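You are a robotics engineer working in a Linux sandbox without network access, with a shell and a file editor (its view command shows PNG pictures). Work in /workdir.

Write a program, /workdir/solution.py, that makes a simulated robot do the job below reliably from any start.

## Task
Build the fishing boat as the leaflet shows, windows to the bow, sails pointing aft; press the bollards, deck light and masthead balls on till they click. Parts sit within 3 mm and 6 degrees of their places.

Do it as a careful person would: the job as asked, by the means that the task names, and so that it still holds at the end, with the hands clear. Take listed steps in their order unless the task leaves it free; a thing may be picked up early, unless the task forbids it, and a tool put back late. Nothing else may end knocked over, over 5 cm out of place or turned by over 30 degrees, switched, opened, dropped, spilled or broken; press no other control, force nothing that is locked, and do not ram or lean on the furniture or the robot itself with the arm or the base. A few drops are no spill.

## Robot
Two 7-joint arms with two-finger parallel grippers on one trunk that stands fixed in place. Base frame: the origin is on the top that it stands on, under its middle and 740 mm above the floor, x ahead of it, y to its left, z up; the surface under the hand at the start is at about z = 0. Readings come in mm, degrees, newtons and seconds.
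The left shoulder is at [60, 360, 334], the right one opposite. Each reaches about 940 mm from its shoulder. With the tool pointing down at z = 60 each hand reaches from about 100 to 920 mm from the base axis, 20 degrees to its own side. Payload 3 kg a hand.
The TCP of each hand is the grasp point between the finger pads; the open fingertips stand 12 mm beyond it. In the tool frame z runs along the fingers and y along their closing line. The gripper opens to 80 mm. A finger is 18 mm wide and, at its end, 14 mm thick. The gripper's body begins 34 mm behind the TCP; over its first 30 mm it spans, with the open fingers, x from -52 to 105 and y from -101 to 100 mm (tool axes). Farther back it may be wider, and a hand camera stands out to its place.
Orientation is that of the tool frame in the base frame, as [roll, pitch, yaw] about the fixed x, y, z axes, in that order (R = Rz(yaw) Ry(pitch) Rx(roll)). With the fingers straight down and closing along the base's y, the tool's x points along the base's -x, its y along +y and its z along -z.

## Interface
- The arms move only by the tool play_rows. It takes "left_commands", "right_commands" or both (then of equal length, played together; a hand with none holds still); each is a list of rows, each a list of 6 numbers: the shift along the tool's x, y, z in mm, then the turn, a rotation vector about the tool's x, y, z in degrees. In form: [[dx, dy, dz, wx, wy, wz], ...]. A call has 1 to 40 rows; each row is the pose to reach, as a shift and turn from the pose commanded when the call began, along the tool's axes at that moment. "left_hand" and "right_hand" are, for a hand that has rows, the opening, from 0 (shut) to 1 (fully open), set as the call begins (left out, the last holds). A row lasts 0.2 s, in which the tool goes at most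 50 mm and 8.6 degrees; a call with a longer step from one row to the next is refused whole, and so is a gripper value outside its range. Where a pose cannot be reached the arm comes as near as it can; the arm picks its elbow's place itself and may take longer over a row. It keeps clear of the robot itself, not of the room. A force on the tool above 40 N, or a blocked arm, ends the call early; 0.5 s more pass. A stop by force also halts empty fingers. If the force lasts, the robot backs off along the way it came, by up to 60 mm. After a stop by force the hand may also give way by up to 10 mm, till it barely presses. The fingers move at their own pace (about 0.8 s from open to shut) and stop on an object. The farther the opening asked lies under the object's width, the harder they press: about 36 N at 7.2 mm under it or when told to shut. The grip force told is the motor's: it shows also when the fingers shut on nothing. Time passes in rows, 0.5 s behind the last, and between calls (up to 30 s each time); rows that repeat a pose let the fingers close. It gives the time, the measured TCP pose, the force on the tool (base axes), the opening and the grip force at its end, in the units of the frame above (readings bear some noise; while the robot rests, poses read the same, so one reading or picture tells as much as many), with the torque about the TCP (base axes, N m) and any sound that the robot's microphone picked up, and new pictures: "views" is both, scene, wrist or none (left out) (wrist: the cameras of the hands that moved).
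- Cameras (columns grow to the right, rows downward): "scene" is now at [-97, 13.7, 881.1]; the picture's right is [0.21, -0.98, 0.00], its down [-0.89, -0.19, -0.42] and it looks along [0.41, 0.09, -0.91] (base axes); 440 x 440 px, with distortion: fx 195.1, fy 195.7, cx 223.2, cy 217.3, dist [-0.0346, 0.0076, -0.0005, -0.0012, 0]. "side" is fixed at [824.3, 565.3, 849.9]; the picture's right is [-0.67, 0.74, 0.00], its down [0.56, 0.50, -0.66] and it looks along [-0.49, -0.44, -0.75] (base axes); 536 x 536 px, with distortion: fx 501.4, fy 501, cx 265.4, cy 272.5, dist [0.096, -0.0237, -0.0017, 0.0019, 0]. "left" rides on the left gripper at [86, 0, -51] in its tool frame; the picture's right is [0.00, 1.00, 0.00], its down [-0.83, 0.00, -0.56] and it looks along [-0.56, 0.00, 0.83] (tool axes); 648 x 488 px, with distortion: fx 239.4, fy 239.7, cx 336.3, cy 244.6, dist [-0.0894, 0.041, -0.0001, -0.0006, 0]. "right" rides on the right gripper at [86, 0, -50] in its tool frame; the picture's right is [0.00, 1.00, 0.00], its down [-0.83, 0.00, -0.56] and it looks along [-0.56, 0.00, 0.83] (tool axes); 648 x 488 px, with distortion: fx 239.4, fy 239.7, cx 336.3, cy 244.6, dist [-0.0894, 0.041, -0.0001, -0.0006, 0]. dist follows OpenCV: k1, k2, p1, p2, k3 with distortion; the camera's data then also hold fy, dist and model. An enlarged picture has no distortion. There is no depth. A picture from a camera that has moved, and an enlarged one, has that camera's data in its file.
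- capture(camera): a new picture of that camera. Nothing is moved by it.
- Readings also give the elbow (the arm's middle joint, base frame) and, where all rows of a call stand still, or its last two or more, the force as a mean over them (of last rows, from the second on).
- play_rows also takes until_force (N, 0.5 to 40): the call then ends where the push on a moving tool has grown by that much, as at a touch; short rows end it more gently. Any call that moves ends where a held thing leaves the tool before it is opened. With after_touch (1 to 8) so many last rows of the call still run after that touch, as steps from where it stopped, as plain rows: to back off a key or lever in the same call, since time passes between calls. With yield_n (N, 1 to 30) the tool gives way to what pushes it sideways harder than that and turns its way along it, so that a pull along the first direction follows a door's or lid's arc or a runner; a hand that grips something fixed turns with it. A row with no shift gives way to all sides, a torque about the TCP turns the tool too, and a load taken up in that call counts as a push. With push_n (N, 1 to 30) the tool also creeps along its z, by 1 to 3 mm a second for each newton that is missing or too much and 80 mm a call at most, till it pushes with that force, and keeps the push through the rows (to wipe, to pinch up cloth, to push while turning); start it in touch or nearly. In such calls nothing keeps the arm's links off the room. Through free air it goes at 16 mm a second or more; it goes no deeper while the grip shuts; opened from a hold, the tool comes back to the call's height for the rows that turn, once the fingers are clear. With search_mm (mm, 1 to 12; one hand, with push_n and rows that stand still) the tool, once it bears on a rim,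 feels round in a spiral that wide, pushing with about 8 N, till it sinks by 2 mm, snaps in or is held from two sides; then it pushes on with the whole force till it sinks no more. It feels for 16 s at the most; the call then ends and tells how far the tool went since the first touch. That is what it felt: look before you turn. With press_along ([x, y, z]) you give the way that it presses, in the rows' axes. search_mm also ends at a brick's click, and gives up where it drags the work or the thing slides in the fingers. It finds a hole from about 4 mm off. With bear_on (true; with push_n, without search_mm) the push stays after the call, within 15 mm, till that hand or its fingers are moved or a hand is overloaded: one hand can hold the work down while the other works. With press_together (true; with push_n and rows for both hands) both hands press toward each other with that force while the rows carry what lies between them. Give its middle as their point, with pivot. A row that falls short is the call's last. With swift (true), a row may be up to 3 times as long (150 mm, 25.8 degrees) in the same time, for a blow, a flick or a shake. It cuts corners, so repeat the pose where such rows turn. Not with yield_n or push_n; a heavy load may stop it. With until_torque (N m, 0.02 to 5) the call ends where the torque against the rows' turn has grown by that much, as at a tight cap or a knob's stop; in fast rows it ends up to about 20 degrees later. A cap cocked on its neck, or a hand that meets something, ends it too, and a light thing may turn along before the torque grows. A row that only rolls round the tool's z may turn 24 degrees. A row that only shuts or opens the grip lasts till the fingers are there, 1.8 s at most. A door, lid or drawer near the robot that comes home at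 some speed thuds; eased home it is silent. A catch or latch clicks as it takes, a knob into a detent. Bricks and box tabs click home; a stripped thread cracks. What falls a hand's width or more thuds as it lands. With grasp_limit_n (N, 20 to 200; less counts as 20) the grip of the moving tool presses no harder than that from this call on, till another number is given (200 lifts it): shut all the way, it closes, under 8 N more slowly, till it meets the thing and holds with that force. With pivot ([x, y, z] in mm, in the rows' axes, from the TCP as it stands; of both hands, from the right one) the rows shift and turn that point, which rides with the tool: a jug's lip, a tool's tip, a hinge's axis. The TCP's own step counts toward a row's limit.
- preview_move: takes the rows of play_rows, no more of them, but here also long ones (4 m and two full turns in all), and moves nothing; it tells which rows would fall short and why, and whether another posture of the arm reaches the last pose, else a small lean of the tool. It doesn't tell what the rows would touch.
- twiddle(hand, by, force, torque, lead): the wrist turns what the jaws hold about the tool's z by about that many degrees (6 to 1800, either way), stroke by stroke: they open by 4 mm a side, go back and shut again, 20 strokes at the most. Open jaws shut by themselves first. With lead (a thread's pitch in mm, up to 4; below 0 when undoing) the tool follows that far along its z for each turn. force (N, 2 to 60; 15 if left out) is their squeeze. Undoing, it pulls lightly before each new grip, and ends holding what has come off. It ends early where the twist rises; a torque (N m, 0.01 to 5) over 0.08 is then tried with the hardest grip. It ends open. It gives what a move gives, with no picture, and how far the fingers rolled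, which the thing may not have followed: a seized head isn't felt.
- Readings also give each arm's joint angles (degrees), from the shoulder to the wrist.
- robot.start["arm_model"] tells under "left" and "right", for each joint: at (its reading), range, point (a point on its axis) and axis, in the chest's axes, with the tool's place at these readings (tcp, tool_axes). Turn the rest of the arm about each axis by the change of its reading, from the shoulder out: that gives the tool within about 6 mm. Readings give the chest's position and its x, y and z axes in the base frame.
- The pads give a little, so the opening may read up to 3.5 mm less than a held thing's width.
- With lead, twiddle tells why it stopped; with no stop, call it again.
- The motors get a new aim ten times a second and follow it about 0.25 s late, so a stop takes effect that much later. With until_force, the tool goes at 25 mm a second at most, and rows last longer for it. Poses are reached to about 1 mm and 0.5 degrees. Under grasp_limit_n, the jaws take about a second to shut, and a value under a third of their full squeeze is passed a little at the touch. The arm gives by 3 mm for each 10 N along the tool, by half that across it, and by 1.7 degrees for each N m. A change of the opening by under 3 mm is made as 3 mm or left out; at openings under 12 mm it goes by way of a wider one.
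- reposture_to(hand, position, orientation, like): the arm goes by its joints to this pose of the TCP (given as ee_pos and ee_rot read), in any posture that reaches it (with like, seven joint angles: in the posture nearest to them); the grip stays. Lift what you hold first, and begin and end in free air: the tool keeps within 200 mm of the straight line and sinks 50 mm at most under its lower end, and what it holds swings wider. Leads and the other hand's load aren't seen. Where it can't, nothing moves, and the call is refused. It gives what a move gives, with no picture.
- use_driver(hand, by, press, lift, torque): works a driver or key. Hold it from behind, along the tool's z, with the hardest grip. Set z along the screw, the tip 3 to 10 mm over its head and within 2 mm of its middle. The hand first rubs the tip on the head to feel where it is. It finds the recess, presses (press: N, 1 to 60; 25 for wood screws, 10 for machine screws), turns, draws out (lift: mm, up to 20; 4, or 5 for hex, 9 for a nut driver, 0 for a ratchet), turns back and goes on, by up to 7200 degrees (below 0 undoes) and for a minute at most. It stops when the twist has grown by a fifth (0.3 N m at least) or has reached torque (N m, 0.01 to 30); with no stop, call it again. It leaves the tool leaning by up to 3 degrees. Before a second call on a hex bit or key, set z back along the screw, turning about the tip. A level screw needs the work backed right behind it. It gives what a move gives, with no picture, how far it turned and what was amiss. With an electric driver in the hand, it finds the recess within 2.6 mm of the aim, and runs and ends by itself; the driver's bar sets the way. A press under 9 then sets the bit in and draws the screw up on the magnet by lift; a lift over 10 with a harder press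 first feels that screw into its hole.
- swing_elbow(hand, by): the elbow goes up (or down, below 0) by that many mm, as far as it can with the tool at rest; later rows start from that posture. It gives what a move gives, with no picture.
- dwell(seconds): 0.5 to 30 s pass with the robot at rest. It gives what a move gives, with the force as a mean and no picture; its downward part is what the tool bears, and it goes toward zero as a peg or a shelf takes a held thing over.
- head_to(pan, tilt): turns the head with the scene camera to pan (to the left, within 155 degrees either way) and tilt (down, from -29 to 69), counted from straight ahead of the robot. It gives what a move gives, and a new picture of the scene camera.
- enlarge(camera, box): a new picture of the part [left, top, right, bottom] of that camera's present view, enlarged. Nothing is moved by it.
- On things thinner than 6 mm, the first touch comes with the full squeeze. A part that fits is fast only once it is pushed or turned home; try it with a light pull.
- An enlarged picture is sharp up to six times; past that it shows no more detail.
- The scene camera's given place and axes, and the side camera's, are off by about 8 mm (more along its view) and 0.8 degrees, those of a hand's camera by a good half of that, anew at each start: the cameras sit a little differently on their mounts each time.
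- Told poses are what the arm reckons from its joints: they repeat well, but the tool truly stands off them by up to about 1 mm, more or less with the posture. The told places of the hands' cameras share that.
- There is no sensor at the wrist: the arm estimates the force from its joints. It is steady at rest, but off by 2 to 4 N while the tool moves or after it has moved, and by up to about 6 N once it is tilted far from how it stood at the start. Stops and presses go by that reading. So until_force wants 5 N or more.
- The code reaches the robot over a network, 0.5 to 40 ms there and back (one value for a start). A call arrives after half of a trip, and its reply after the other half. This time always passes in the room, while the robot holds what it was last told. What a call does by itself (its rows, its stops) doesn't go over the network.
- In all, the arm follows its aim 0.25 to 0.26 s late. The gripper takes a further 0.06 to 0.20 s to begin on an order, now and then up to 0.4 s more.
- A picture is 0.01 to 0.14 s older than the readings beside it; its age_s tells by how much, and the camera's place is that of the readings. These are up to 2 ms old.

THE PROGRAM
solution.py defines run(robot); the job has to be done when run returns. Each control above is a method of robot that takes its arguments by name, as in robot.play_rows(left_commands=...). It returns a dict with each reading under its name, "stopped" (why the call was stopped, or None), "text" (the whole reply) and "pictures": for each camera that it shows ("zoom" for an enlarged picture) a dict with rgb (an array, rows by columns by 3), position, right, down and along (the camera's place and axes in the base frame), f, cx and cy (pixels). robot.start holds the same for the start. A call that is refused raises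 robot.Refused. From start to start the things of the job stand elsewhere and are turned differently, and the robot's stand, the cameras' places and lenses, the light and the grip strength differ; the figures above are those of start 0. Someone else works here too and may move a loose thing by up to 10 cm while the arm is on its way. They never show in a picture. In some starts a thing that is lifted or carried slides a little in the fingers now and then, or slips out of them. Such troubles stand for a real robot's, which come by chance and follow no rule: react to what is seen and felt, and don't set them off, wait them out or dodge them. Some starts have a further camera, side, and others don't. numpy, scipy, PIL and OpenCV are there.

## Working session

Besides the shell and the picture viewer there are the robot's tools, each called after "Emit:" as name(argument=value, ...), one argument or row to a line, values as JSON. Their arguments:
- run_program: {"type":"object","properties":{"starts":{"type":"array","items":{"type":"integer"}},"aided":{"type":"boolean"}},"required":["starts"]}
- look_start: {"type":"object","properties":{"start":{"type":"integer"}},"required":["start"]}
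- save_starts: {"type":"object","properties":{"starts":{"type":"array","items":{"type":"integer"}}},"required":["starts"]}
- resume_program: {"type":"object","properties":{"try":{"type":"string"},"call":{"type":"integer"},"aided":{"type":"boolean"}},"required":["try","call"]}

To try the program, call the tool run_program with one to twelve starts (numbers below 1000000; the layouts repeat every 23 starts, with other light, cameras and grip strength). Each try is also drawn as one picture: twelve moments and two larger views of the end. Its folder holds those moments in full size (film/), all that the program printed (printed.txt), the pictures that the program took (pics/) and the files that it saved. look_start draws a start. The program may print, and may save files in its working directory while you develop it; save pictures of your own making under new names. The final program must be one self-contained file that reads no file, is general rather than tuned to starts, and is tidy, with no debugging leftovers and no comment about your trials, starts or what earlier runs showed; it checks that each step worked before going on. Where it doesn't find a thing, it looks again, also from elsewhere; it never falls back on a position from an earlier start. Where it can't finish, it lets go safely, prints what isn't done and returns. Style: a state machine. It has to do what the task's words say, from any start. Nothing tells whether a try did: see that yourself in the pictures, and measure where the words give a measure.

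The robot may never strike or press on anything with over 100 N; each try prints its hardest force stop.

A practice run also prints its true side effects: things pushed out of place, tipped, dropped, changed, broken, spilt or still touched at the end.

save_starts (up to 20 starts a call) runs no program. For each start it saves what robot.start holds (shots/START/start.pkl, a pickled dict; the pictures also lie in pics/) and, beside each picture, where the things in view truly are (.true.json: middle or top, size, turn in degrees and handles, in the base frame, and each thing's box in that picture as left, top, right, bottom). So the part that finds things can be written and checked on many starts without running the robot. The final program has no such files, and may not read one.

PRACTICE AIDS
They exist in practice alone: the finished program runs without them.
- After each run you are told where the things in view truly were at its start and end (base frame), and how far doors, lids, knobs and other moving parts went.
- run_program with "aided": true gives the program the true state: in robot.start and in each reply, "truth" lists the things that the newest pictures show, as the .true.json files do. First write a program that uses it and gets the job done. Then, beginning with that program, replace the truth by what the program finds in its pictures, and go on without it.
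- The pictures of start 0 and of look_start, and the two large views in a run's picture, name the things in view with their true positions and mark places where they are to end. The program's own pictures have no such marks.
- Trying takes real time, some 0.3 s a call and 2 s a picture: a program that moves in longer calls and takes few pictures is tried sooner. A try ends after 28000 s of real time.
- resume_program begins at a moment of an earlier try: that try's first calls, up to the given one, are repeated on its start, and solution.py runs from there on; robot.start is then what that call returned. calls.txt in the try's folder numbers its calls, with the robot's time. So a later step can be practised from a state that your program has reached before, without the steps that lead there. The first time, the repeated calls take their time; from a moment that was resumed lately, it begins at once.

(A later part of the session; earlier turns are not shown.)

Emit:
run_program(
  starts=[1055,1056,1057,1058,1059,1060,1061,1062,1063,1064,1065,1066],
)

```text
start 1055: the program ran to its end; ended at 966 s after 693 calls; force stops 0; side effects: none; picture: runs/059_start1055/film.png
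truly, at the start (base frame, mm): boat hull middle [256.0, -40.0, 68.0], turned -95.0 degrees; deckhouse middle [136.0, -500.0, 13.0], turned -59.0 degrees; wheelhouse middle [244.0, -491.0, 16.0], turned 20.0 degrees; cabin roof middle [513.0, -248.0, 8.0], turned -16.0 degrees; red side lamp middle [375.0, 143.0, 9.0], turned 167.0 degrees; green side lamp middle [584.0, 345.0, 9.0], turned -1.0 degrees; smokestack middle [239.0, -286.0, 23.0], turned -13.0 degrees; teal fish load middle [407.0, 33.0, 12.0], turned -107.0 degrees; orange fish load middle [417.0, -123.0, 12.0], turned -85.0 degrees; winch drum middle [578.0, -301.0, 11.0], turned 3.0 degrees; mast middle [368.0, 242.0, 82.0], turned -102.0 degrees; orange sail middle [307.0, 291.0, 54.0], turned -102.0 degrees; mast middle [398.0, 389.0, 82.0], turned -102.0 degrees; white sail middle [328.0, 393.0, 48.0], turned -102.0 degrees; mast collar middle [454.0, 196.0, 8.0], turned 92.0 degrees; deck light middle [535.0, -361.0, 8.0], turned -172.0 degrees
truly, at the end (base frame, mm): boat hull middle [257.0, -40.0, 68.0], turned -95.0 degrees; deckhouse middle [263.0, 27.0, 75.0], turned 85.0 degrees; wheelhouse middle [261.0, 4.0, 104.0], turned -95.0 degrees; cabin roof middle [261.0, 4.0, 128.0], turned 85.0 degrees; red side lamp middle [282.0, 2.0, 137.0], turned 101.0 degrees; green side lamp middle [241.0, 6.0, 137.0], turned -141.0 degrees; smokestack middle [265.0, 50.0, 111.0], turned -2.0 degrees; teal fish load middle [257.0, -51.0, 74.0], turned -95.0 degrees; orange fish load middle [252.0, -90.0, 74.0], turned -96.0 degrees; winch drum middle [244.0, -179.0, 73.0], turned -17.0 degrees; mast middle [248.0, -139.0, 132.0], turned -174.0 degrees; orange sail middle [252.0, -104.0, 143.0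], turned -97.0 degrees; mast middle [269.0, 97.0, 132.0], turned -139.0 degrees; white sail middle [272.0, 121.0, 134.0], turned -96.0 degrees; mast collar middle [248.0, -141.0, 94.0], turned 102.0 degrees; deck light middle [261.0, 4.0, 139.0], turned -17.0 degrees

start 1056: the program ran to its end; ended at 819 s after 609 calls; force stops 0; side effects: none; picture: runs/059_start1056/film.png
truly, at the start (base frame, mm): boat hull middle [285.0, -10.0, 68.0], turned -90.0 degrees; deckhouse middle [324.0, -380.0, 13.0], turned 140.0 degrees; wheelhouse middle [155.0, -133.0, 16.0], turned -6.0 degrees; cabin roof middle [188.0, -298.0, 8.0], turned -132.0 degrees; red side lamp middle [182.0, 188.0, 9.0], turned 84.0 degrees; green side lamp middle [254.0, 422.0, 9.0], turned 134.0 degrees; smokestack middle [377.0, -106.0, 23.0], turned -129.0 degrees; teal fish load middle [459.0, 52.0, 12.0], turned -166.0 degrees; orange fish load middle [605.0, -228.0, 12.0], turned -40.0 degrees; winch drum middle [310.0, -244.0, 11.0], turned -105.0 degrees; mast middle [390.0, 233.0, 82.0], turned -117.0 degrees; orange sail middle [345.0, 298.0, 54.0], turned -117.0 degrees; mast middle [460.0, 366.0, 82.0], turned -117.0 degrees; white sail middle [393.0, 390.0, 48.0], turned -117.0 degrees; mast collar middle [206.0, 262.0, 8.0], turned 87.0 degrees; deck light middle [195.0, -186.0, 8.0], turned 57.0 degrees
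truly, at the end (base frame, mm): boat hull middle [285.0, -10.0, 68.0], turned -90.0 degrees; deckhouse middle [285.0, 58.0, 75.0], turned -90.0 degrees; wheelhouse middle [285.0, 34.0, 104.0], turned -90.0 degrees; cabin roof middle [285.0, 33.0, 128.0], turned 90.0 degrees; red side lamp middle [305.0, 33.0, 137.0], turned 99.0 degrees; green side lamp middle [264.0, 34.0, 137.0], turned -166.0 degrees; smokestack middle [285.0, 81.0, 111.0], turned -133.0 degrees; teal fish load middle [285.0, -21.0, 74.0], turned 90.0 degrees; orange fish load middle [285.0, -61.0, 74.0], turned -90.0 degrees; winch drum middle [284.0, -150.0, 73.0], turned -121.0 degrees; mast middle [285.0, -109.0, 132.0], turned -71.0 degrees; orange sail middle [286.0, -74.0, 143.0], turned -91.0 degrees; mast middle [285.0, 127.0, 132.0], turned -167.0 degrees; white sail middle [286.0, 151.0, 134.0], turned -91.0 degrees; mast collar middle [285.0, -111.0, 94.0], turned 43.0 degrees; deck light middle [285.0, 34.0, 139.0], turned 15.0 degrees

start 1057: the program ran to its end; ended at 1090 s after 777 calls; force stops 0; side effects: none; picture: runs/059_start1057/film.png
truly, at the start (base frame, mm): boat hull middle [170.0, -77.0, 68.0], turned -74.0 degrees; deckhouse middle [252.0, -377.0, 13.0], turned 10.0 degrees; wheelhouse middle [102.0, -562.0, 16.0], turned -67.0 degrees; cabin roof middle [422.0, -418.0, 8.0], turned -26.0 degrees; red side lamp middle [307.0, -107.0, 9.0], turned 53.0 degrees; green side lamp middle [379.0, 32.0, 9.0], turned 27.0 degrees; smokestack middle [314.0, -500.0, 23.0], turned -139.0 degrees; teal fish load middle [461.0, -294.0, 12.0], turned -94.0 degrees; orange fish load middle [531.0, -365.0, 12.0], turned 147.0 degrees; winch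 drum middle [367.0, -12.0, 11.0], turned 152.0 degrees; mast middle [456.0, 174.0, 82.0], turned -94.0 degrees; orange sail middle [389.0, 214.0, 54.0], turned -94.0 degrees; mast middle [466.0, 323.0, 82.0], turned -94.0 degrees; white sail middle [396.0, 317.0, 48.0], turned -94.0 degrees; mast collar middle [131.0, 208.0, 8.0], turned 38.0 degrees; deck light middle [235.0, -533.0, 8.0], turned 133.0 degrees
truly, at the end (base frame, mm): boat hull middle [149.0, -44.0, 68.0], turned -94.0 degrees; deckhouse middle [153.0, 23.0, 75.0], turned 86.0 degrees; wheelhouse middle [152.0, 0.0, 104.0], turned -94.0 degrees; cabin roof middle [152.0, 0.0, 128.0], turned 87.0 degrees; red side lamp middle [172.0, -1.0, 137.0], turned 110.0 degrees; green side lamp middle [131.0, 1.0, 137.0], turned -172.0 degrees; smokestack middle [155.0, 46.0, 111.0], turned -68.0 degrees; teal fish load middle [148.0, -56.0, 74.0], turned -93.0 degrees; orange fish load middle [146.0, -94.0, 74.0], turned -94.0 degrees; winch drum middle [141.0, -184.0, 73.0], turned -47.0 degrees; mast middle [143.0, -143.0, 132.0], turned -94.0 degrees; orange sail middle [145.0, -108.0, 143.0], turned -93.0 degrees; mast middle [158.0, 93.0, 132.0], turned 58.0 degrees; white sail middle [160.0, 117.0, 133.0], turned -94.0 degrees; mast collar middle [143.0, -145.0, 94.0], turned 53.0 degrees; deck light middle [152.0, -1.0, 139.0], turned -3.0 degrees

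start 1058: the program ran to its end; ended at 1029 s after 732 calls; force stops 0; side effects: none; picture: runs/059_start1058/film.png
truly, at the start (base frame, mm): boat hull middle [285.0, 39.0, 68.0], turned -90.0 degrees; deckhouse middle [132.0, -169.0, 13.0], turned -37.0 degrees; wheelhouse middle [432.0, -172.0, 16.0], turned -67.0 degrees; cabin roof middle [278.0, -305.0, 8.0], turned -59.0 degrees; red side lamp middle [362.0, 593.0, 9.0], turned -5.0 degrees; green side lamp middle [371.0, 528.0, 9.0], turned -174.0 degrees; smokestack middle [400.0, -322.0, 23.0], turned 97.0 degrees; teal fish load middle [105.0, -67.0, 12.0], turned -122.0 degrees; orange fish load middle [537.0, -184.0, 12.0], turned 130.0 degrees; winch drum middle [486.0, 61.0, 11.0], turned 165.0 degrees; mast middle [474.0, 205.0, 82.0], turned -88.0 degrees; orange sail middle [403.0, 239.0, 54.0], turned -88.0 degrees; mast middle [469.0, 355.0, 82.0], turned -88.0 degrees; white sail middle [399.0, 342.0, 48.0], turned -88.0 degrees; mast collar middle [390.0, 415.0, 8.0], turned -80.0 degrees; deck light middle [410.0, -95.0, 8.0], turned 17.0 degrees
truly, at the end (base frame, mm): boat hull middle [285.0, 39.0, 68.0], turned -90.0 degrees; deckhouse middle [285.0, 107.0, 75.0], turned -90.0 degrees; wheelhouse middle [285.0, 84.0, 104.0], turned -89.0 degrees; cabin roof middle [285.0, 84.0, 128.0], turned -90.0 degrees; red side lamp middle [306.0, 84.0, 137.0], turned 82.0 degrees; green side lamp middle [265.0, 84.0, 137.0], turned 171.0 degrees; smokestack middle [285.0, 130.0, 111.0], turned 156.0 degrees; teal fish load middle [285.0, 27.0, 74.0], turned 90.0 degrees; orange fish load middle [285.0, -9.0, 74.0], turned 90.0 degrees; winch drum middle [285.0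, -100.0, 73.0], turned 105.0 degrees; mast middle [284.0, -60.0, 132.0], turned -167.0 degrees; orange sail middle [285.0, -24.0, 143.0], turned -91.0 degrees; mast middle [286.0, 177.0, 132.0], turned -105.0 degrees; white sail middle [286.0, 201.0, 133.0], turned -90.0 degrees; mast collar middle [285.0, -62.0, 94.0], turned -170.0 degrees; deck light middle [285.0, 84.0, 139.0], turned 0.0 degrees

start 1059: the program ran to its end; ended at 854 s after 661 calls; force stops 0; side effects: none; picture: runs/059_start1059/film.png
truly, at the start (base frame, mm): boat hull middle [330.0, 69.0, 68.0], turned 89.0 degrees; deckhouse middle [82.0, -149.0, 13.0], turned 102.0 degrees; wheelhouse middle [243.0, -348.0, 16.0], turned 153.0 degrees; cabin roof middle [130.0, 91.0, 8.0], turned -104.0 degrees; red side lamp middle [494.0, 340.0, 9.0], turned 6.0 degrees; green side lamp middle [539.0, 441.0, 9.0], turned -77.0 degrees; smokestack middle [441.0, -44.0, 23.0], turned -34.0 degrees; teal fish load middle [455.0, -293.0, 12.0], turned 68.0 degrees; orange fish load middle [494.0, 33.0, 12.0], turned 107.0 degrees; winch drum middle [375.0, -221.0, 11.0], turned 99.0 degrees; mast middle [436.0, 346.0, 82.0], turned -89.0 degrees; orange sail middle [366.0, 381.0, 54.0], turned -89.0 degrees; mast middle [434.0, 496.0, 82.0], turned -89.0 degrees; white sail middle [364.0, 485.0, 48.0], turned -89.0 degrees; mast collar middle [472.0, 247.0, 8.0], turned 25.0 degrees; deck light middle [445.0, -214.0, 8.0], turned -63.0 degrees
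truly, at the end (base frame, mm): boat hull middle [330.0, 69.0, 68.0], turned 89.0 degrees; deckhouse middle [329.0, 1.0, 75.0], turned -90.0 degrees; wheelhouse middle [329.0, 25.0, 104.0], turned 89.0 degrees; cabin roof middle [330.0, 25.0, 128.0], turned 90.0 degrees; red side lamp middle [309.0, 25.0, 137.0], turned -39.0 degrees; green side lamp middle [350.0, 25.0, 137.0], turned -78.0 degrees; smokestack middle [329.0, -22.0, 111.0], turned 0.0 degrees; teal fish load middle [331.0, 81.0, 74.0], turned 89.0 degrees; orange fish load middle [331.0, 118.0, 74.0], turned 89.0 degrees; winch drum middle [332.0, 208.0, 73.0], turned 83.0 degrees; mast middle [332.0, 169.0, 132.0], turned -107.0 degrees; orange sail middle [332.0, 134.0, 143.0], turned 90.0 degrees; mast middle [328.0, -69.0, 132.0], turned 162.0 degrees; white sail middle [328.0, -93.0, 133.0], turned 89.0 degrees; mast collar middle [332.0, 170.0, 94.0], turned 24.0 degrees; deck light middle [329.0, 25.0, 140.0], turned 29.0 degrees

start 1060: the program ran to its end; ended at 914 s after 705 calls; force stops 0; side effects: none; picture: runs/059_start1060/film.png
truly, at the start (base frame, mm): boat hull middle [282.0, 99.0, 68.0], turned -88.0 degrees; deckhouse middle [138.0, -198.0, 13.0], turned 69.0 degrees; wheelhouse middle [260.0, -379.0, 16.0], turned -7.0 degrees; cabin roof middle [148.0, -36.0, 8.0], turned 168.0 degrees; red side lamp middle [265.0, 487.0, 9.0], turned 96.0 degrees; green side lamp middle [289.0, 374.0, 9.0], turned -94.0 degrees; smokestack middle [506.0, -252.0, 23.0], turned 171.0 degrees; teal fish load middle [247.0, -154.0, 12.0], turned -38.0 degrees; orange fish load middle [393.0, -54.0, 12.0], turned -159.0 degrees; winch drum middle [414.0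, 94.0, 11.0], turned -105.0 degrees; mast middle [430.0, 359.0, 82.0], turned -92.0 degrees; orange sail middle [361.0, 397.0, 54.0], turned -92.0 degrees; mast middle [435.0, 509.0, 82.0], turned -92.0 degrees; white sail middle [365.0, 501.0, 48.0], turned -92.0 degrees; mast collar middle [215.0, 336.0, 8.0], turned 19.0 degrees; deck light middle [245.0, -223.0, 8.0], turned 83.0 degrees
truly, at the end (base frame, mm): boat hull middle [282.0, 99.0, 68.0], turned -88.0 degrees; deckhouse middle [278.0, 167.0, 75.0], turned -88.0 degrees; wheelhouse middle [280.0, 144.0, 104.0], turned -88.0 degrees; cabin roof middle [280.0, 144.0, 128.0], turned 92.0 degrees; red side lamp middle [300.0, 144.0, 137.0], turned 64.0 degrees; green side lamp middle [259.0, 143.0, 137.0], turned -121.0 degrees; smokestack middle [278.0, 190.0, 111.0], turned 174.0 degrees; teal fish load middle [282.0, 88.0, 74.0], turned -88.0 degrees; orange fish load middle [283.0, 50.0, 74.0], turned 92.0 degrees; winch drum middle [287.0, -40.0, 73.0], turned -148.0 degrees; mast middle [285.0, 0.0, 132.0], turned -162.0 degrees; orange sail middle [284.0, 35.0, 143.0], turned -88.0 degrees; mast middle [277.0, 237.0, 132.0], turned -148.0 degrees; white sail middle [275.0, 261.0, 133.0], turned -86.0 degrees; mast collar middle [286.0, -2.0, 94.0], turned 2.0 degrees; deck light middle [280.0, 143.0, 140.0], turned -1.0 degrees

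start 1061: the program ran to its end; ended at 1106 s after 735 calls; force stops 0; side effects: none; picture: runs/059_start1061/film.png
truly, at the start (base frame, mm): boat hull middle [288.0, 55.0, 68.0], turned -90.0 degrees; deckhouse middle [217.0, -316.0, 13.0], turned 109.0 degrees; wheelhouse middle [456.0, -49.0, 16.0], turned 26.0 degrees; cabin roof middle [95.0, -175.0, 8.0], turned -119.0 degrees; red side lamp middle [429.0, 352.0, 9.0], turned 16.0 degrees; green side lamp middle [176.0, 403.0, 9.0], turned -78.0 degrees; smokestack middle [450.0, -247.0, 23.0], turned 58.0 degrees; teal fish load middle [429.0, -143.0, 12.0], turned -3.0 degrees; orange fish load middle [408.0, 70.0, 12.0], turned 96.0 degrees; winch drum middle [278.0, -207.0, 11.0], turned -127.0 degrees; mast middle [363.0, 430.0, 82.0], turned -66.0 degrees; orange sail middle [284.0, 434.0, 54.0], turned -66.0 degrees; mast middle [301.0, 567.0, 82.0], turned -66.0 degrees; white sail middle [242.0, 528.0, 48.0], turned -66.0 degrees; mast collar middle [491.0, 255.0, 8.0], turned -74.0 degrees; deck light middle [81.0, 43.0, 8.0], turned -80.0 degrees
truly, at the end (base frame, mm): boat hull middle [288.0, 55.0, 68.0], turned -90.0 degrees; deckhouse middle [287.0, 123.0, 75.0], turned 90.0 degrees; wheelhouse middle [287.0, 99.0, 104.0], turned -90.0 degrees; cabin roof middle [287.0, 99.0, 128.0], turned -90.0 degrees; red side lamp middle [308.0, 99.0, 137.0], turned -58.0 degrees; green side lamp middle [267.0, 99.0, 137.0], turned -10.0 degrees; smokestack middle [286.0, 145.0, 111.0], turned 76.0 degrees; teal fish load middle [287.0, 43.0, 74.0], turned 91.0 degrees; orange fish load middle [288.0, 5.0, 74.0], turned 90.0 degrees; winch drum middle [289.0,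 -85.0, 73.0], turned 159.0 degrees; mast middle [289.0, -45.0, 132.0], turned -118.0 degrees; orange sail middle [289.0, -9.0, 143.0], turned -90.0 degrees; mast middle [286.0, 192.0, 132.0], turned -148.0 degrees; white sail middle [286.0, 217.0, 133.0], turned -90.0 degrees; mast collar middle [288.0, -46.0, 94.0], turned -118.0 degrees; deck light middle [287.0, 99.0, 139.0], turned -139.0 degrees

start 1062: the program ran to its end; ended at 852 s after 630 calls; force stops 0; side effects: none; picture: runs/059_start1062/film.png
truly, at the start (base frame, mm): boat hull middle [223.0, 17.0, 68.0], turned -103.0 degrees; deckhouse middle [260.0, -296.0, 13.0], turned -148.0 degrees; wheelhouse middle [18.0, -147.0, 16.0], turned -131.0 degrees; cabin roof middle [421.0, -183.0, 8.0], turned -1.0 degrees; red side lamp middle [169.0, 243.0, 9.0], turned -1.0 degrees; green side lamp middle [288.0, 237.0, 9.0], turned 96.0 degrees; smokestack middle [374.0, -10.0, 23.0], turned 39.0 degrees; teal fish load middle [250.0, -388.0, 12.0], turned 104.0 degrees; orange fish load middle [494.0, -175.0, 12.0], turned 157.0 degrees; winch drum middle [398.0, -259.0, 11.0], turned -18.0 degrees; mast middle [448.0, 264.0, 82.0], turned -94.0 degrees; orange sail middle [380.0, 304.0, 54.0], turned -94.0 degrees; mast middle [458.0, 413.0, 82.0], turned -94.0 degrees; white sail middle [388.0, 408.0, 48.0], turned -94.0 degrees; mast collar middle [236.0, 397.0, 8.0], turned -71.0 degrees; deck light middle [166.0, -383.0, 8.0], turned -143.0 degrees
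truly, at the end (base frame, mm): boat hull middle [223.0, 17.0, 68.0], turned -103.0 degrees; deckhouse middle [239.0, 83.0, 75.0], turned -103.0 degrees; wheelhouse middle [233.0, 61.0, 104.0], turned -103.0 degrees; cabin roof middle [234.0, 60.0, 128.0], turned 76.0 degrees; red side lamp middle [254.0, 55.0, 137.0], turned 60.0 degrees; green side lamp middle [214.0, 65.0, 137.0], turned 24.0 degrees; smokestack middle [244.0, 106.0, 111.0], turned 42.0 degrees; teal fish load middle [220.0, 6.0, 74.0], turned 76.0 degrees; orange fish load middle [212.0, -30.0, 74.0], turned -105.0 degrees; winch drum middle [191.0, -119.0, 73.0], turned -106.0 degrees; mast middle [200.0, -79.0, 132.0], turned -162.0 degrees; orange sail middle [208.0, -44.0, 143.0], turned -103.0 degrees; mast middle [255.0, 151.0, 132.0], turned -147.0 degrees; white sail middle [261.0, 175.0, 133.0], turned -104.0 degrees; mast collar middle [199.0, -80.0, 94.0], turned -129.0 degrees; deck light middle [233.0, 60.0, 139.0], turned -117.0 degrees

start 1063: the program ran to its end; ended at 894 s after 662 calls; force stops 0; side effects: none; picture: runs/059_start1063/film.png
truly, at the start (base frame, mm): boat hull middle [304.0, 110.0, 68.0], turned -93.0 degrees; deckhouse middle [130.0, -29.0, 13.0], turned -3.0 degrees; wheelhouse middle [405.0, -197.0, 16.0], turned -21.0 degrees; cabin roof middle [419.0, -394.0, 8.0], turned 33.0 degrees; red side lamp middle [644.0, 330.0, 9.0], turned 0.0 degrees; green side lamp middle [198.0, 187.0, 9.0], turned -30.0 degrees; smokestack middle [506.0, -307.0, 23.0], turned 29.0 degrees; teal fish load middle [420.0, 49.0, 12.0], turned -123.0 degrees; orange fish load middle [131.0, -169.0, 12.0], turned 93.0 degrees; winch drum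 middle [148.0, 84.0, 11.0], turned 167.0 degrees; mast middle [363.0, 383.0, 82.0], turned -94.0 degrees; orange sail middle [296.0, 424.0, 54.0], turned -94.0 degrees; mast middle [374.0, 533.0, 82.0], turned -94.0 degrees; white sail middle [303.0, 528.0, 48.0], turned -94.0 degrees; mast collar middle [521.0, 353.0, 8.0], turned 143.0 degrees; bollard middle [444.0, 156.0, 9.0], turned -4.0 degrees
truly, at the end (base frame, mm): boat hull middle [304.0, 110.0, 68.0], turned -93.0 degrees; deckhouse middle [307.0, 178.0, 75.0], turned 87.0 degrees; wheelhouse middle [306.0, 154.0, 104.0], turned -93.0 degrees; cabin roof middle [306.0, 154.0, 128.0], turned 87.0 degrees; red side lamp middle [326.0, 153.0, 137.0], turned -77.0 degrees; green side lamp middle [285.0, 155.0, 137.0], turned -48.0 degrees; smokestack middle [309.0, 201.0, 111.0], turned 101.0 degrees; teal fish load middle [303.0, 99.0, 74.0], turned -92.0 degrees; orange fish load middle [302.0, 61.0, 74.0], turned 87.0 degrees; winch drum middle [297.0, -29.0, 73.0], turned 75.0 degrees; mast middle [299.0, 12.0, 132.0], turned -111.0 degrees; orange sail middle [300.0, 47.0, 143.0], turned -93.0 degrees; mast middle [311.0, 248.0, 132.0], turned -122.0 degrees; white sail middle [312.0, 272.0, 133.0], turned -92.0 degrees; mast collar middle [299.0, 10.0, 94.0], turned 125.0 degrees; deck light middle [306.0, 154.0, 139.0], turned -40.0 degrees

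start 1064: the program ran to its end; ended at 885 s after 657 calls; force stops 0; side effects: none; picture: runs/059_start1064/film.png
truly, at the start (base frame, mm): boat hull middle [287.0, 90.0, 68.0], turned -90.0 degrees; deckhouse middle [254.0, -197.0, 13.0], turned 1.0 degrees; wheelhouse middle [412.0, -202.0, 16.0], turned 171.0 degrees; cabin roof middle [46.0, -187.0, 8.0], turned -123.0 degrees; red side lamp middle [456.0, 266.0, 9.0], turned 133.0 degrees; green side lamp middle [190.0, 363.0, 9.0], turned 37.0 degrees; smokestack middle [461.0, -358.0, 23.0], turned -77.0 degrees; teal fish load middle [151.0, -91.0, 12.0], turned -122.0 degrees; orange fish load middle [479.0, -227.0, 12.0], turned -25.0 degrees; winch drum middle [161.0, 6.0, 11.0], turned 101.0 degrees; mast middle [442.0, 375.0, 82.0], turned -97.0 degrees; orange sail middle [377.0, 419.0, 54.0], turned -97.0 degrees; mast middle [460.0, 524.0, 82.0], turned -97.0 degrees; white sail middle [390.0, 522.0, 48.0], turned -97.0 degrees; mast collar middle [298.0, 448.0, 8.0], turned 40.0 degrees; deck light middle [259.0, -399.0, 8.0], turned -132.0 degrees
truly, at the end (base frame, mm): boat hull middle [287.0, 90.0, 68.0], turned -90.0 degrees; deckhouse middle [287.0, 157.0, 75.0], turned 91.0 degrees; wheelhouse middle [287.0, 134.0, 104.0], turned -90.0 degrees; cabin roof middle [287.0, 134.0, 128.0], turned 90.0 degrees; red side lamp middle [307.0, 134.0, 137.0], turned 73.0 degrees; green side lamp middle [267.0, 134.0, 137.0], turned 53.0 degrees; smokestack middle [287.0, 181.0, 111.0], turned -31.0 degrees; teal fish load middle [288.0, 78.0, 74.0], turned -90.0 degrees; orange fish load middle [288.0, 40.0, 74.0], turned -89.0 degrees; winch drum middle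 [288.0, -49.0, 73.0], turned 117.0 degrees; mast middle [288.0, -10.0, 132.0], turned 167.0 degrees; orange sail middle [289.0, 26.0, 143.0], turned -90.0 degrees; mast middle [287.0, 227.0, 132.0], turned -153.0 degrees; white sail middle [287.0, 252.0, 133.0], turned -89.0 degrees; mast collar middle [288.0, -11.0, 94.0], turned -30.0 degrees; deck light middle [287.0, 134.0, 139.0], turned -16.0 degrees

start 1065: the program ran to its end; ended at 987 s after 698 calls; force stops 0; side effects: none; picture: runs/059_start1065/film.png
truly, at the start (base frame, mm): boat hull middle [285.0, 39.0, 68.0], turned -90.0 degrees; deckhouse middle [149.0, -214.0, 13.0], turned 20.0 degrees; wheelhouse middle [97.0, -18.0, 16.0], turned 168.0 degrees; cabin roof middle [283.0, -199.0, 8.0], turned 127.0 degrees; red side lamp middle [172.0, 104.0, 9.0], turned 11.0 degrees; green side lamp middle [156.0, 272.0, 9.0], turned -146.0 degrees; smokestack middle [379.0, -442.0, 23.0], turned -139.0 degrees; teal fish load middle [463.0, -261.0, 12.0], turned -27.0 degrees; orange fish load middle [345.0, -301.0, 12.0], turned 32.0 degrees; winch drum middle [287.0, -291.0, 11.0], turned -14.0 degrees; mast middle [317.0, 334.0, 82.0], turned -104.0 degrees; orange sail middle [257.0, 386.0, 54.0], turned -104.0 degrees; mast middle [352.0, 480.0, 82.0], turned -104.0 degrees; white sail middle [282.0, 487.0, 48.0], turned -104.0 degrees; mast collar middle [534.0, 451.0, 8.0], turned 109.0 degrees; deck light middle [412.0, -13.0, 8.0], turned 101.0 degrees
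truly, at the end (base frame, mm): boat hull middle [285.0, 39.0, 68.0], turned -90.0 degrees; deckhouse middle [284.0, 107.0, 75.0], turned -90.0 degrees; wheelhouse middle [285.0, 84.0, 104.0], turned -90.0 degrees; cabin roof middle [285.0, 83.0, 128.0], turned -90.0 degrees; red side lamp middle [305.0, 83.0, 137.0], turned 10.0 degrees; green side lamp middle [264.0, 84.0, 137.0], turned 151.0 degrees; smokestack middle [285.0, 131.0, 111.0], turned -19.0 degrees; teal fish load middle [285.0, 28.0, 74.0], turned 90.0 degrees; orange fish load middle [285.0, -10.0, 74.0], turned -90.0 degrees; winch drum middle [285.0, -100.0, 73.0], turned -166.0 degrees; mast middle [285.0, -60.0, 132.0], turned -61.0 degrees; orange sail middle [286.0, -24.0, 143.0], turned -91.0 degrees; mast middle [285.0, 177.0, 132.0], turned 164.0 degrees; white sail middle [285.0, 201.0, 134.0], turned -90.0 degrees; mast collar middle [285.0, -61.0, 94.0], turned -10.0 degrees; deck light middle [285.0, 83.0, 139.0], turned 16.0 degrees

start 1066: the program ran to its end; ended at 951 s after 668 calls; force stops 0; side effects: none; picture: runs/059_start1066/film.png
truly, at the start (base frame, mm): boat hull middle [274.0, 70.0, 68.0], turned -87.0 degrees; deckhouse middle [309.0, -411.0, 13.0], turned 129.0 degrees; wheelhouse middle [72.0, -192.0, 16.0], turned 157.0 degrees; cabin roof middle [477.0, -67.0, 8.0], turned -123.0 degrees; red side lamp middle [498.0, 372.0, 9.0], turned 109.0 degrees; green side lamp middle [284.0, 375.0, 9.0], turned -95.0 degrees; smokestack middle [449.0, -243.0, 23.0], turned -73.0 degrees; teal fish load middle [165.0, 25.0, 12.0], turned 133.0 degrees; orange fish load middle [476.0, 117.0, 12.0], turned 156.0 degrees; winch drum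 middle [311.0, -288.0, 11.0], turned -143.0 degrees; mast middle [415.0, 360.0, 82.0], turned -90.0 degrees; orange sail middle [345.0, 396.0, 54.0], turned -90.0 degrees; mast middle [415.0, 510.0, 82.0], turned -90.0 degrees; white sail middle [345.0, 500.0, 48.0], turned -90.0 degrees; mast collar middle [77.0, 488.0, 8.0], turned 151.0 degrees; deck light middle [468.0, -328.0, 8.0], turned 87.0 degrees
truly, at the end (base frame, mm): boat hull middle [274.0, 70.0, 68.0], turned -87.0 degrees; deckhouse middle [270.0, 138.0, 75.0], turned -87.0 degrees; wheelhouse middle [272.0, 115.0, 104.0], turned -87.0 degrees; cabin roof middle [272.0, 115.0, 128.0], turned -87.0 degrees; red side lamp middle [292.0, 116.0, 137.0], turned 127.0 degrees; green side lamp middle [251.0, 114.0, 137.0], turned -121.0 degrees; smokestack middle [269.0, 161.0, 111.0], turned -53.0 degrees; teal fish load middle [274.0, 58.0, 74.0], turned 93.0 degrees; orange fish load middle [276.0, 21.0, 74.0], turned -86.0 degrees; winch drum middle [281.0, -69.0, 73.0], turned -155.0 degrees; mast middle [280.0, -29.0, 132.0], turned -88.0 degrees; orange sail middle [278.0, 6.0, 143.0], turned -87.0 degrees; mast middle [267.0, 208.0, 132.0], turned -162.0 degrees; white sail middle [266.0, 232.0, 133.0], turned -87.0 degrees; mast collar middle [279.0, -31.0, 94.0], turned 109.0 degrees; deck light middle [272.0, 114.0, 139.0], turned 5.0 degrees
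```

```bash
cd /workdir && wc -c runs/059_start*/printed.txt | tail -13 && ARGS="1055:257,-40,-95 1056:285,-10,-90 1057:149,-44,-94 1058:285,39,-90 1059:330,69,89 1060:282,99,-88 1061:288,55,-90 1062:223,17,-103 1063:304,110,-93 1064:287,90,-90 1065:285,39,-90 1066:274,70,-87"; cat dev/e1.py; python3 dev/e1.py 59 $ARGS; python3 dev/e2.py 59 $ARGS; ls -la v/e*.png
```

```text
0 runs/059_start1055/printed.txt
0 runs/059_start1056/printed.txt
0 runs/059_start1057/printed.txt
0 runs/059_start1058/printed.txt
0 runs/059_start1059/printed.txt
0 runs/059_start1060/printed.txt
0 runs/059_start1061/printed.txt
0 runs/059_start1062/printed.txt
0 runs/059_start1063/printed.txt
0 runs/059_start1064/printed.txt
0 runs/059_start1065/printed.txt
0 runs/059_start1066/printed.txt
0 total
# end check sheet: e1.py RUNNO "start:x,y,yaw" ...   (last near views of bollards, deck light, balls + final film frame)
import sys,glob,json,os,numpy as np,cv2
sys.path.insert(0,'/workdir'); from solution import *
no=int(sys.argv[1]); rows=[]; S=160
def crop(pic,v,p,R,label):
    c=v.project(p); r=R*v.focal[0]/((p-v.eye)@v.pose[:3,2]); s=S/2/r
    im=cv2.warpAffine(pic['rgb'],np.array([[s,0,S/2-s*c[0]],[0,s,S/2-s*c[1]]]),(S,S),flags=cv2.INTER_CUBIC)
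    cv2.putText(im,label,(3,12),0,.4,(255,255,0),1); return im
for a in sys.argv[2:]:
    st,r=a.split(':'); x,y,yaw=map(float,r.split(',')); H=frame([x,y,0],yaw)@frame([139-WINCH_PEG,0,0]); d='/workdir/runs/%03d_start%s'%(no,st)
    js=sorted((j for j in glob.glob(d+'/pics/*.json') if 'true' not in j),key=lambda j:-int(os.path.basename(j).split('_')[0]))
    row=[]
    for name,p,R,res in (('bollards',(STERN_PEGS,0,70),48,0.9),('light',(SQUARE_POST,0,137),32,1.3),('fore',(FORE_SOCKET,0,198),24,1.1),('aft',(AFT_SOCKET,0,198),24,1.5)):
        p=carry(H,np.array(p,float)); im=np.zeros((S,S,3),np.uint8)
        for j in js:
            pic=json.load(open(j)); pic['rgb']=cv2.imread(j[:-5]+'.png'); v=View(pic); z=(p-v.eye)@v.pose[:3,2]
            if z>20 and v.focal[0]/z>res and v.frames(p[None],0.7*R*v.focal[0]/z)[0] and (name!='bollards' or int(os.path.basename(js[0]).split('_')[0])-int(os.path.basename(j).split('_')[0])>int(os.environ.get('BACK',50))):
                im=crop(pic,v,p,R,st+' '+name+' '+os.path.basename(j)[:3]); break
        row.append(im)
    f=cv2.imread(sorted(glob.glob(d+'/film/*.png'))[-1]); pic=json.load(open(d+'/pics/000_scene.json')); pic['rgb']=cv2.imread(d+'/pics/000_scene.png'); v=View(pic)
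    k=400/pic['rgb'].shape[0]; c=v.project(carry(H,np.array([-20.,0,130])))*k+[(640-pic['rgb'].shape[1]*k)/2,0]; s=2.6
    row.append(cv2.warpAffine(f,np.array([[s,0,S-s*c[0]],[0,s,S/2-s*c[1]]]),(2*S,S),flags=cv2.INTER_CUBIC))
    rows.append(np.hstack(row))
for i in range(0,len(rows),6): cv2.imwrite('/workdir/v/e%d.png'%(i//6),np.vstack(rows[i:i+6]))
-rw-r--r-- 1 agent agent 1370870 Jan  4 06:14 v/e0.png
-rw-r--r-- 1 agent agent 1385615 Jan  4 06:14 v/e1.png
-rw-r--r-- 1 agent agent 1621134 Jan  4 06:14 v/e2.png
```

View /workdir/v/e0.png

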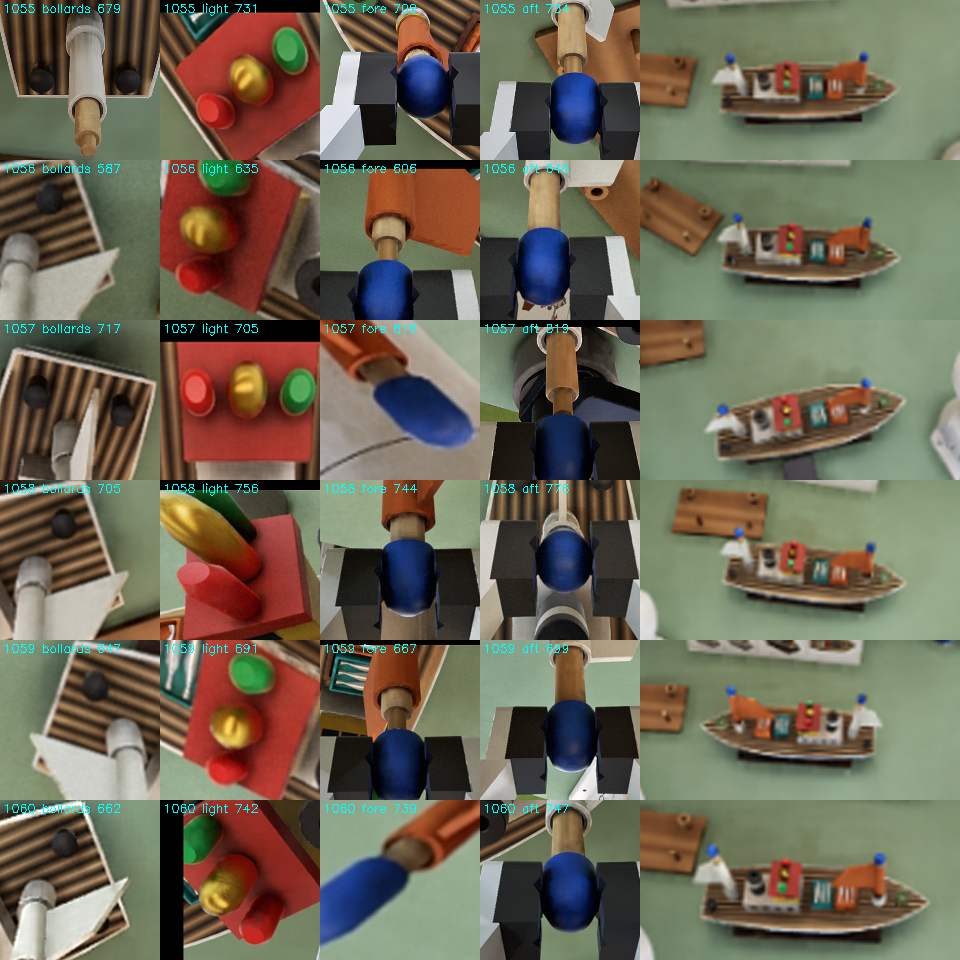

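View /workdir/v/e1.png

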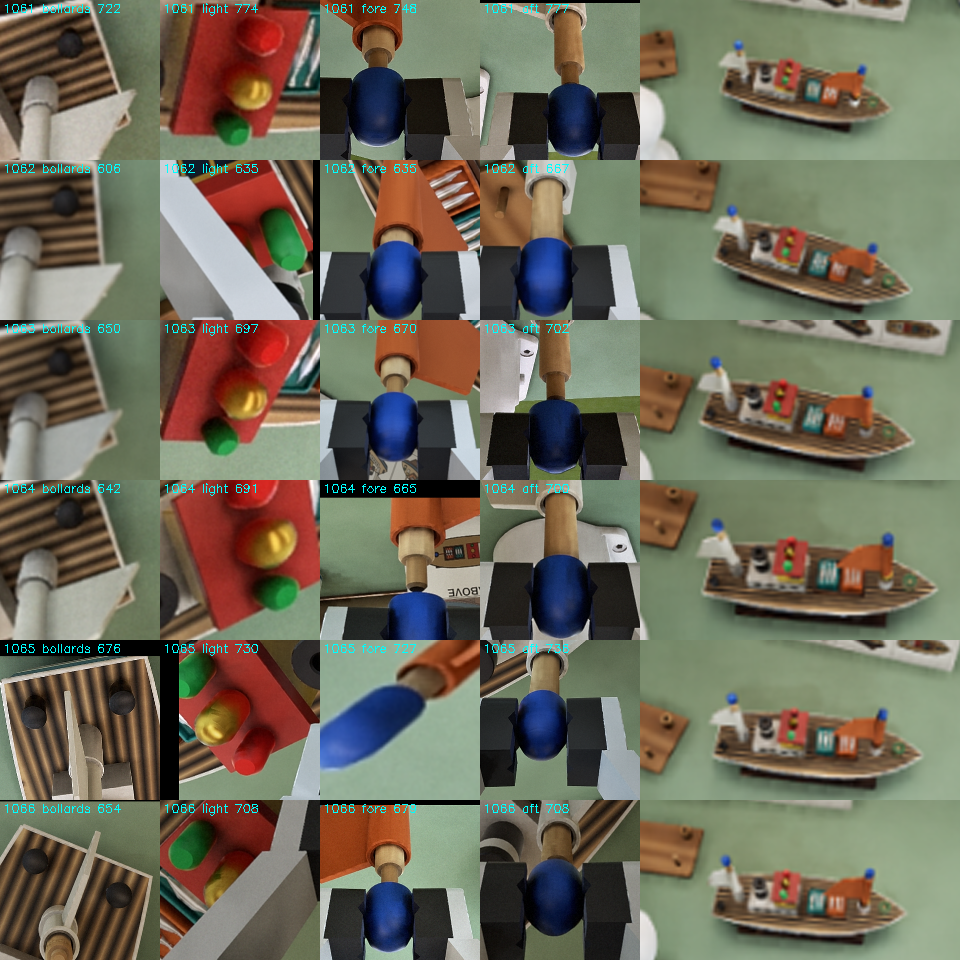

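View /workdir/v/e2.png

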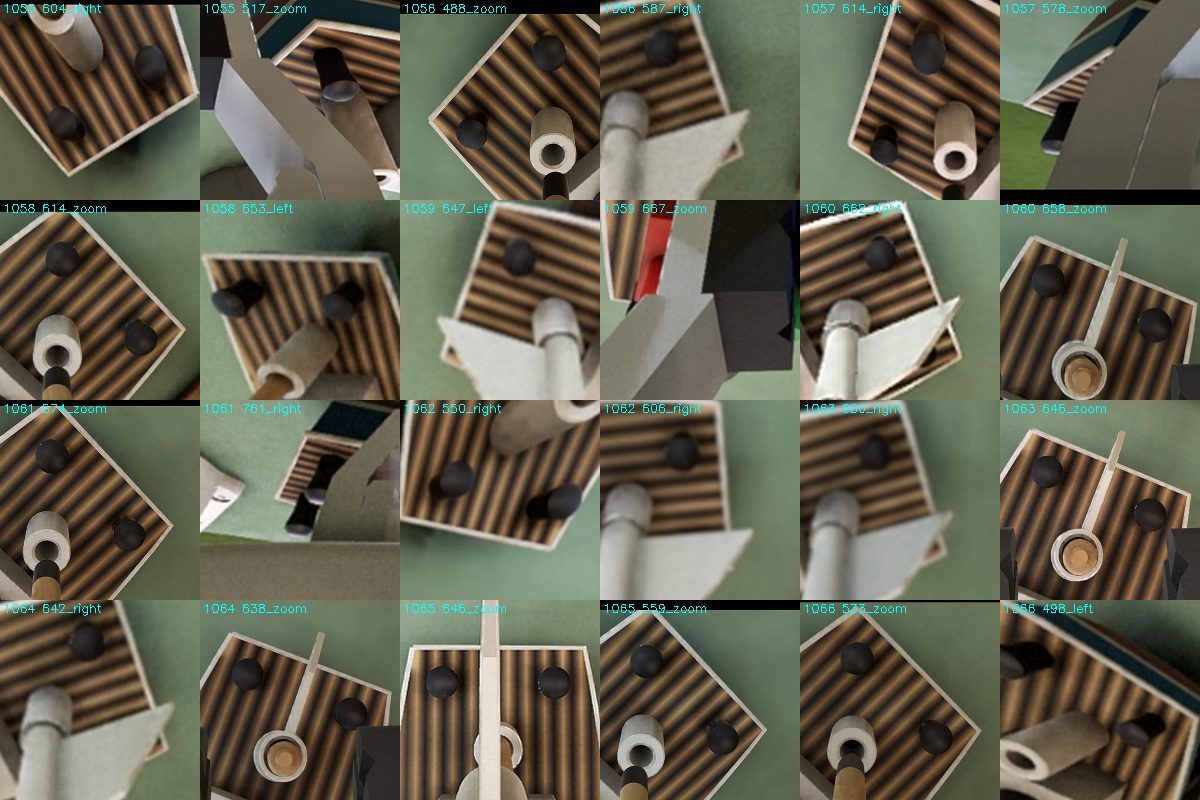

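```bash
cd /workdir && python3 - <<'E'
import sys; sys.path.insert(0,'/workdir')
from solution import *
H=frame([330,69,0],89)@frame([139-WINCH_PEG,0,0]); p=carry(H,np.array([STERN_PEGS,0,70.])); print(p,[s.name for s in STEPS])
import os; os.system('python3 dev/g1.py 59_1059 %f %f %f 50 480 700 18'%tuple(p))
E
cmp solution.py bak/solution_058.py && echo same
```

```text
34
[327.09941005 -97.17468693  70.        ] ['winch drum', 'port bollard', 'starboard bollard', 'orange fish load', 'teal fish load', 'deckhouse', 'smokestack', 'wheelhouse', 'cabin roof', 'deck light', 'red side lamp', 'green side lamp', 'fore mast', 'aft mast', 'mast collar', 'orange sail', 'white sail', 'fore masthead ball', 'aft masthead ball']
same
```

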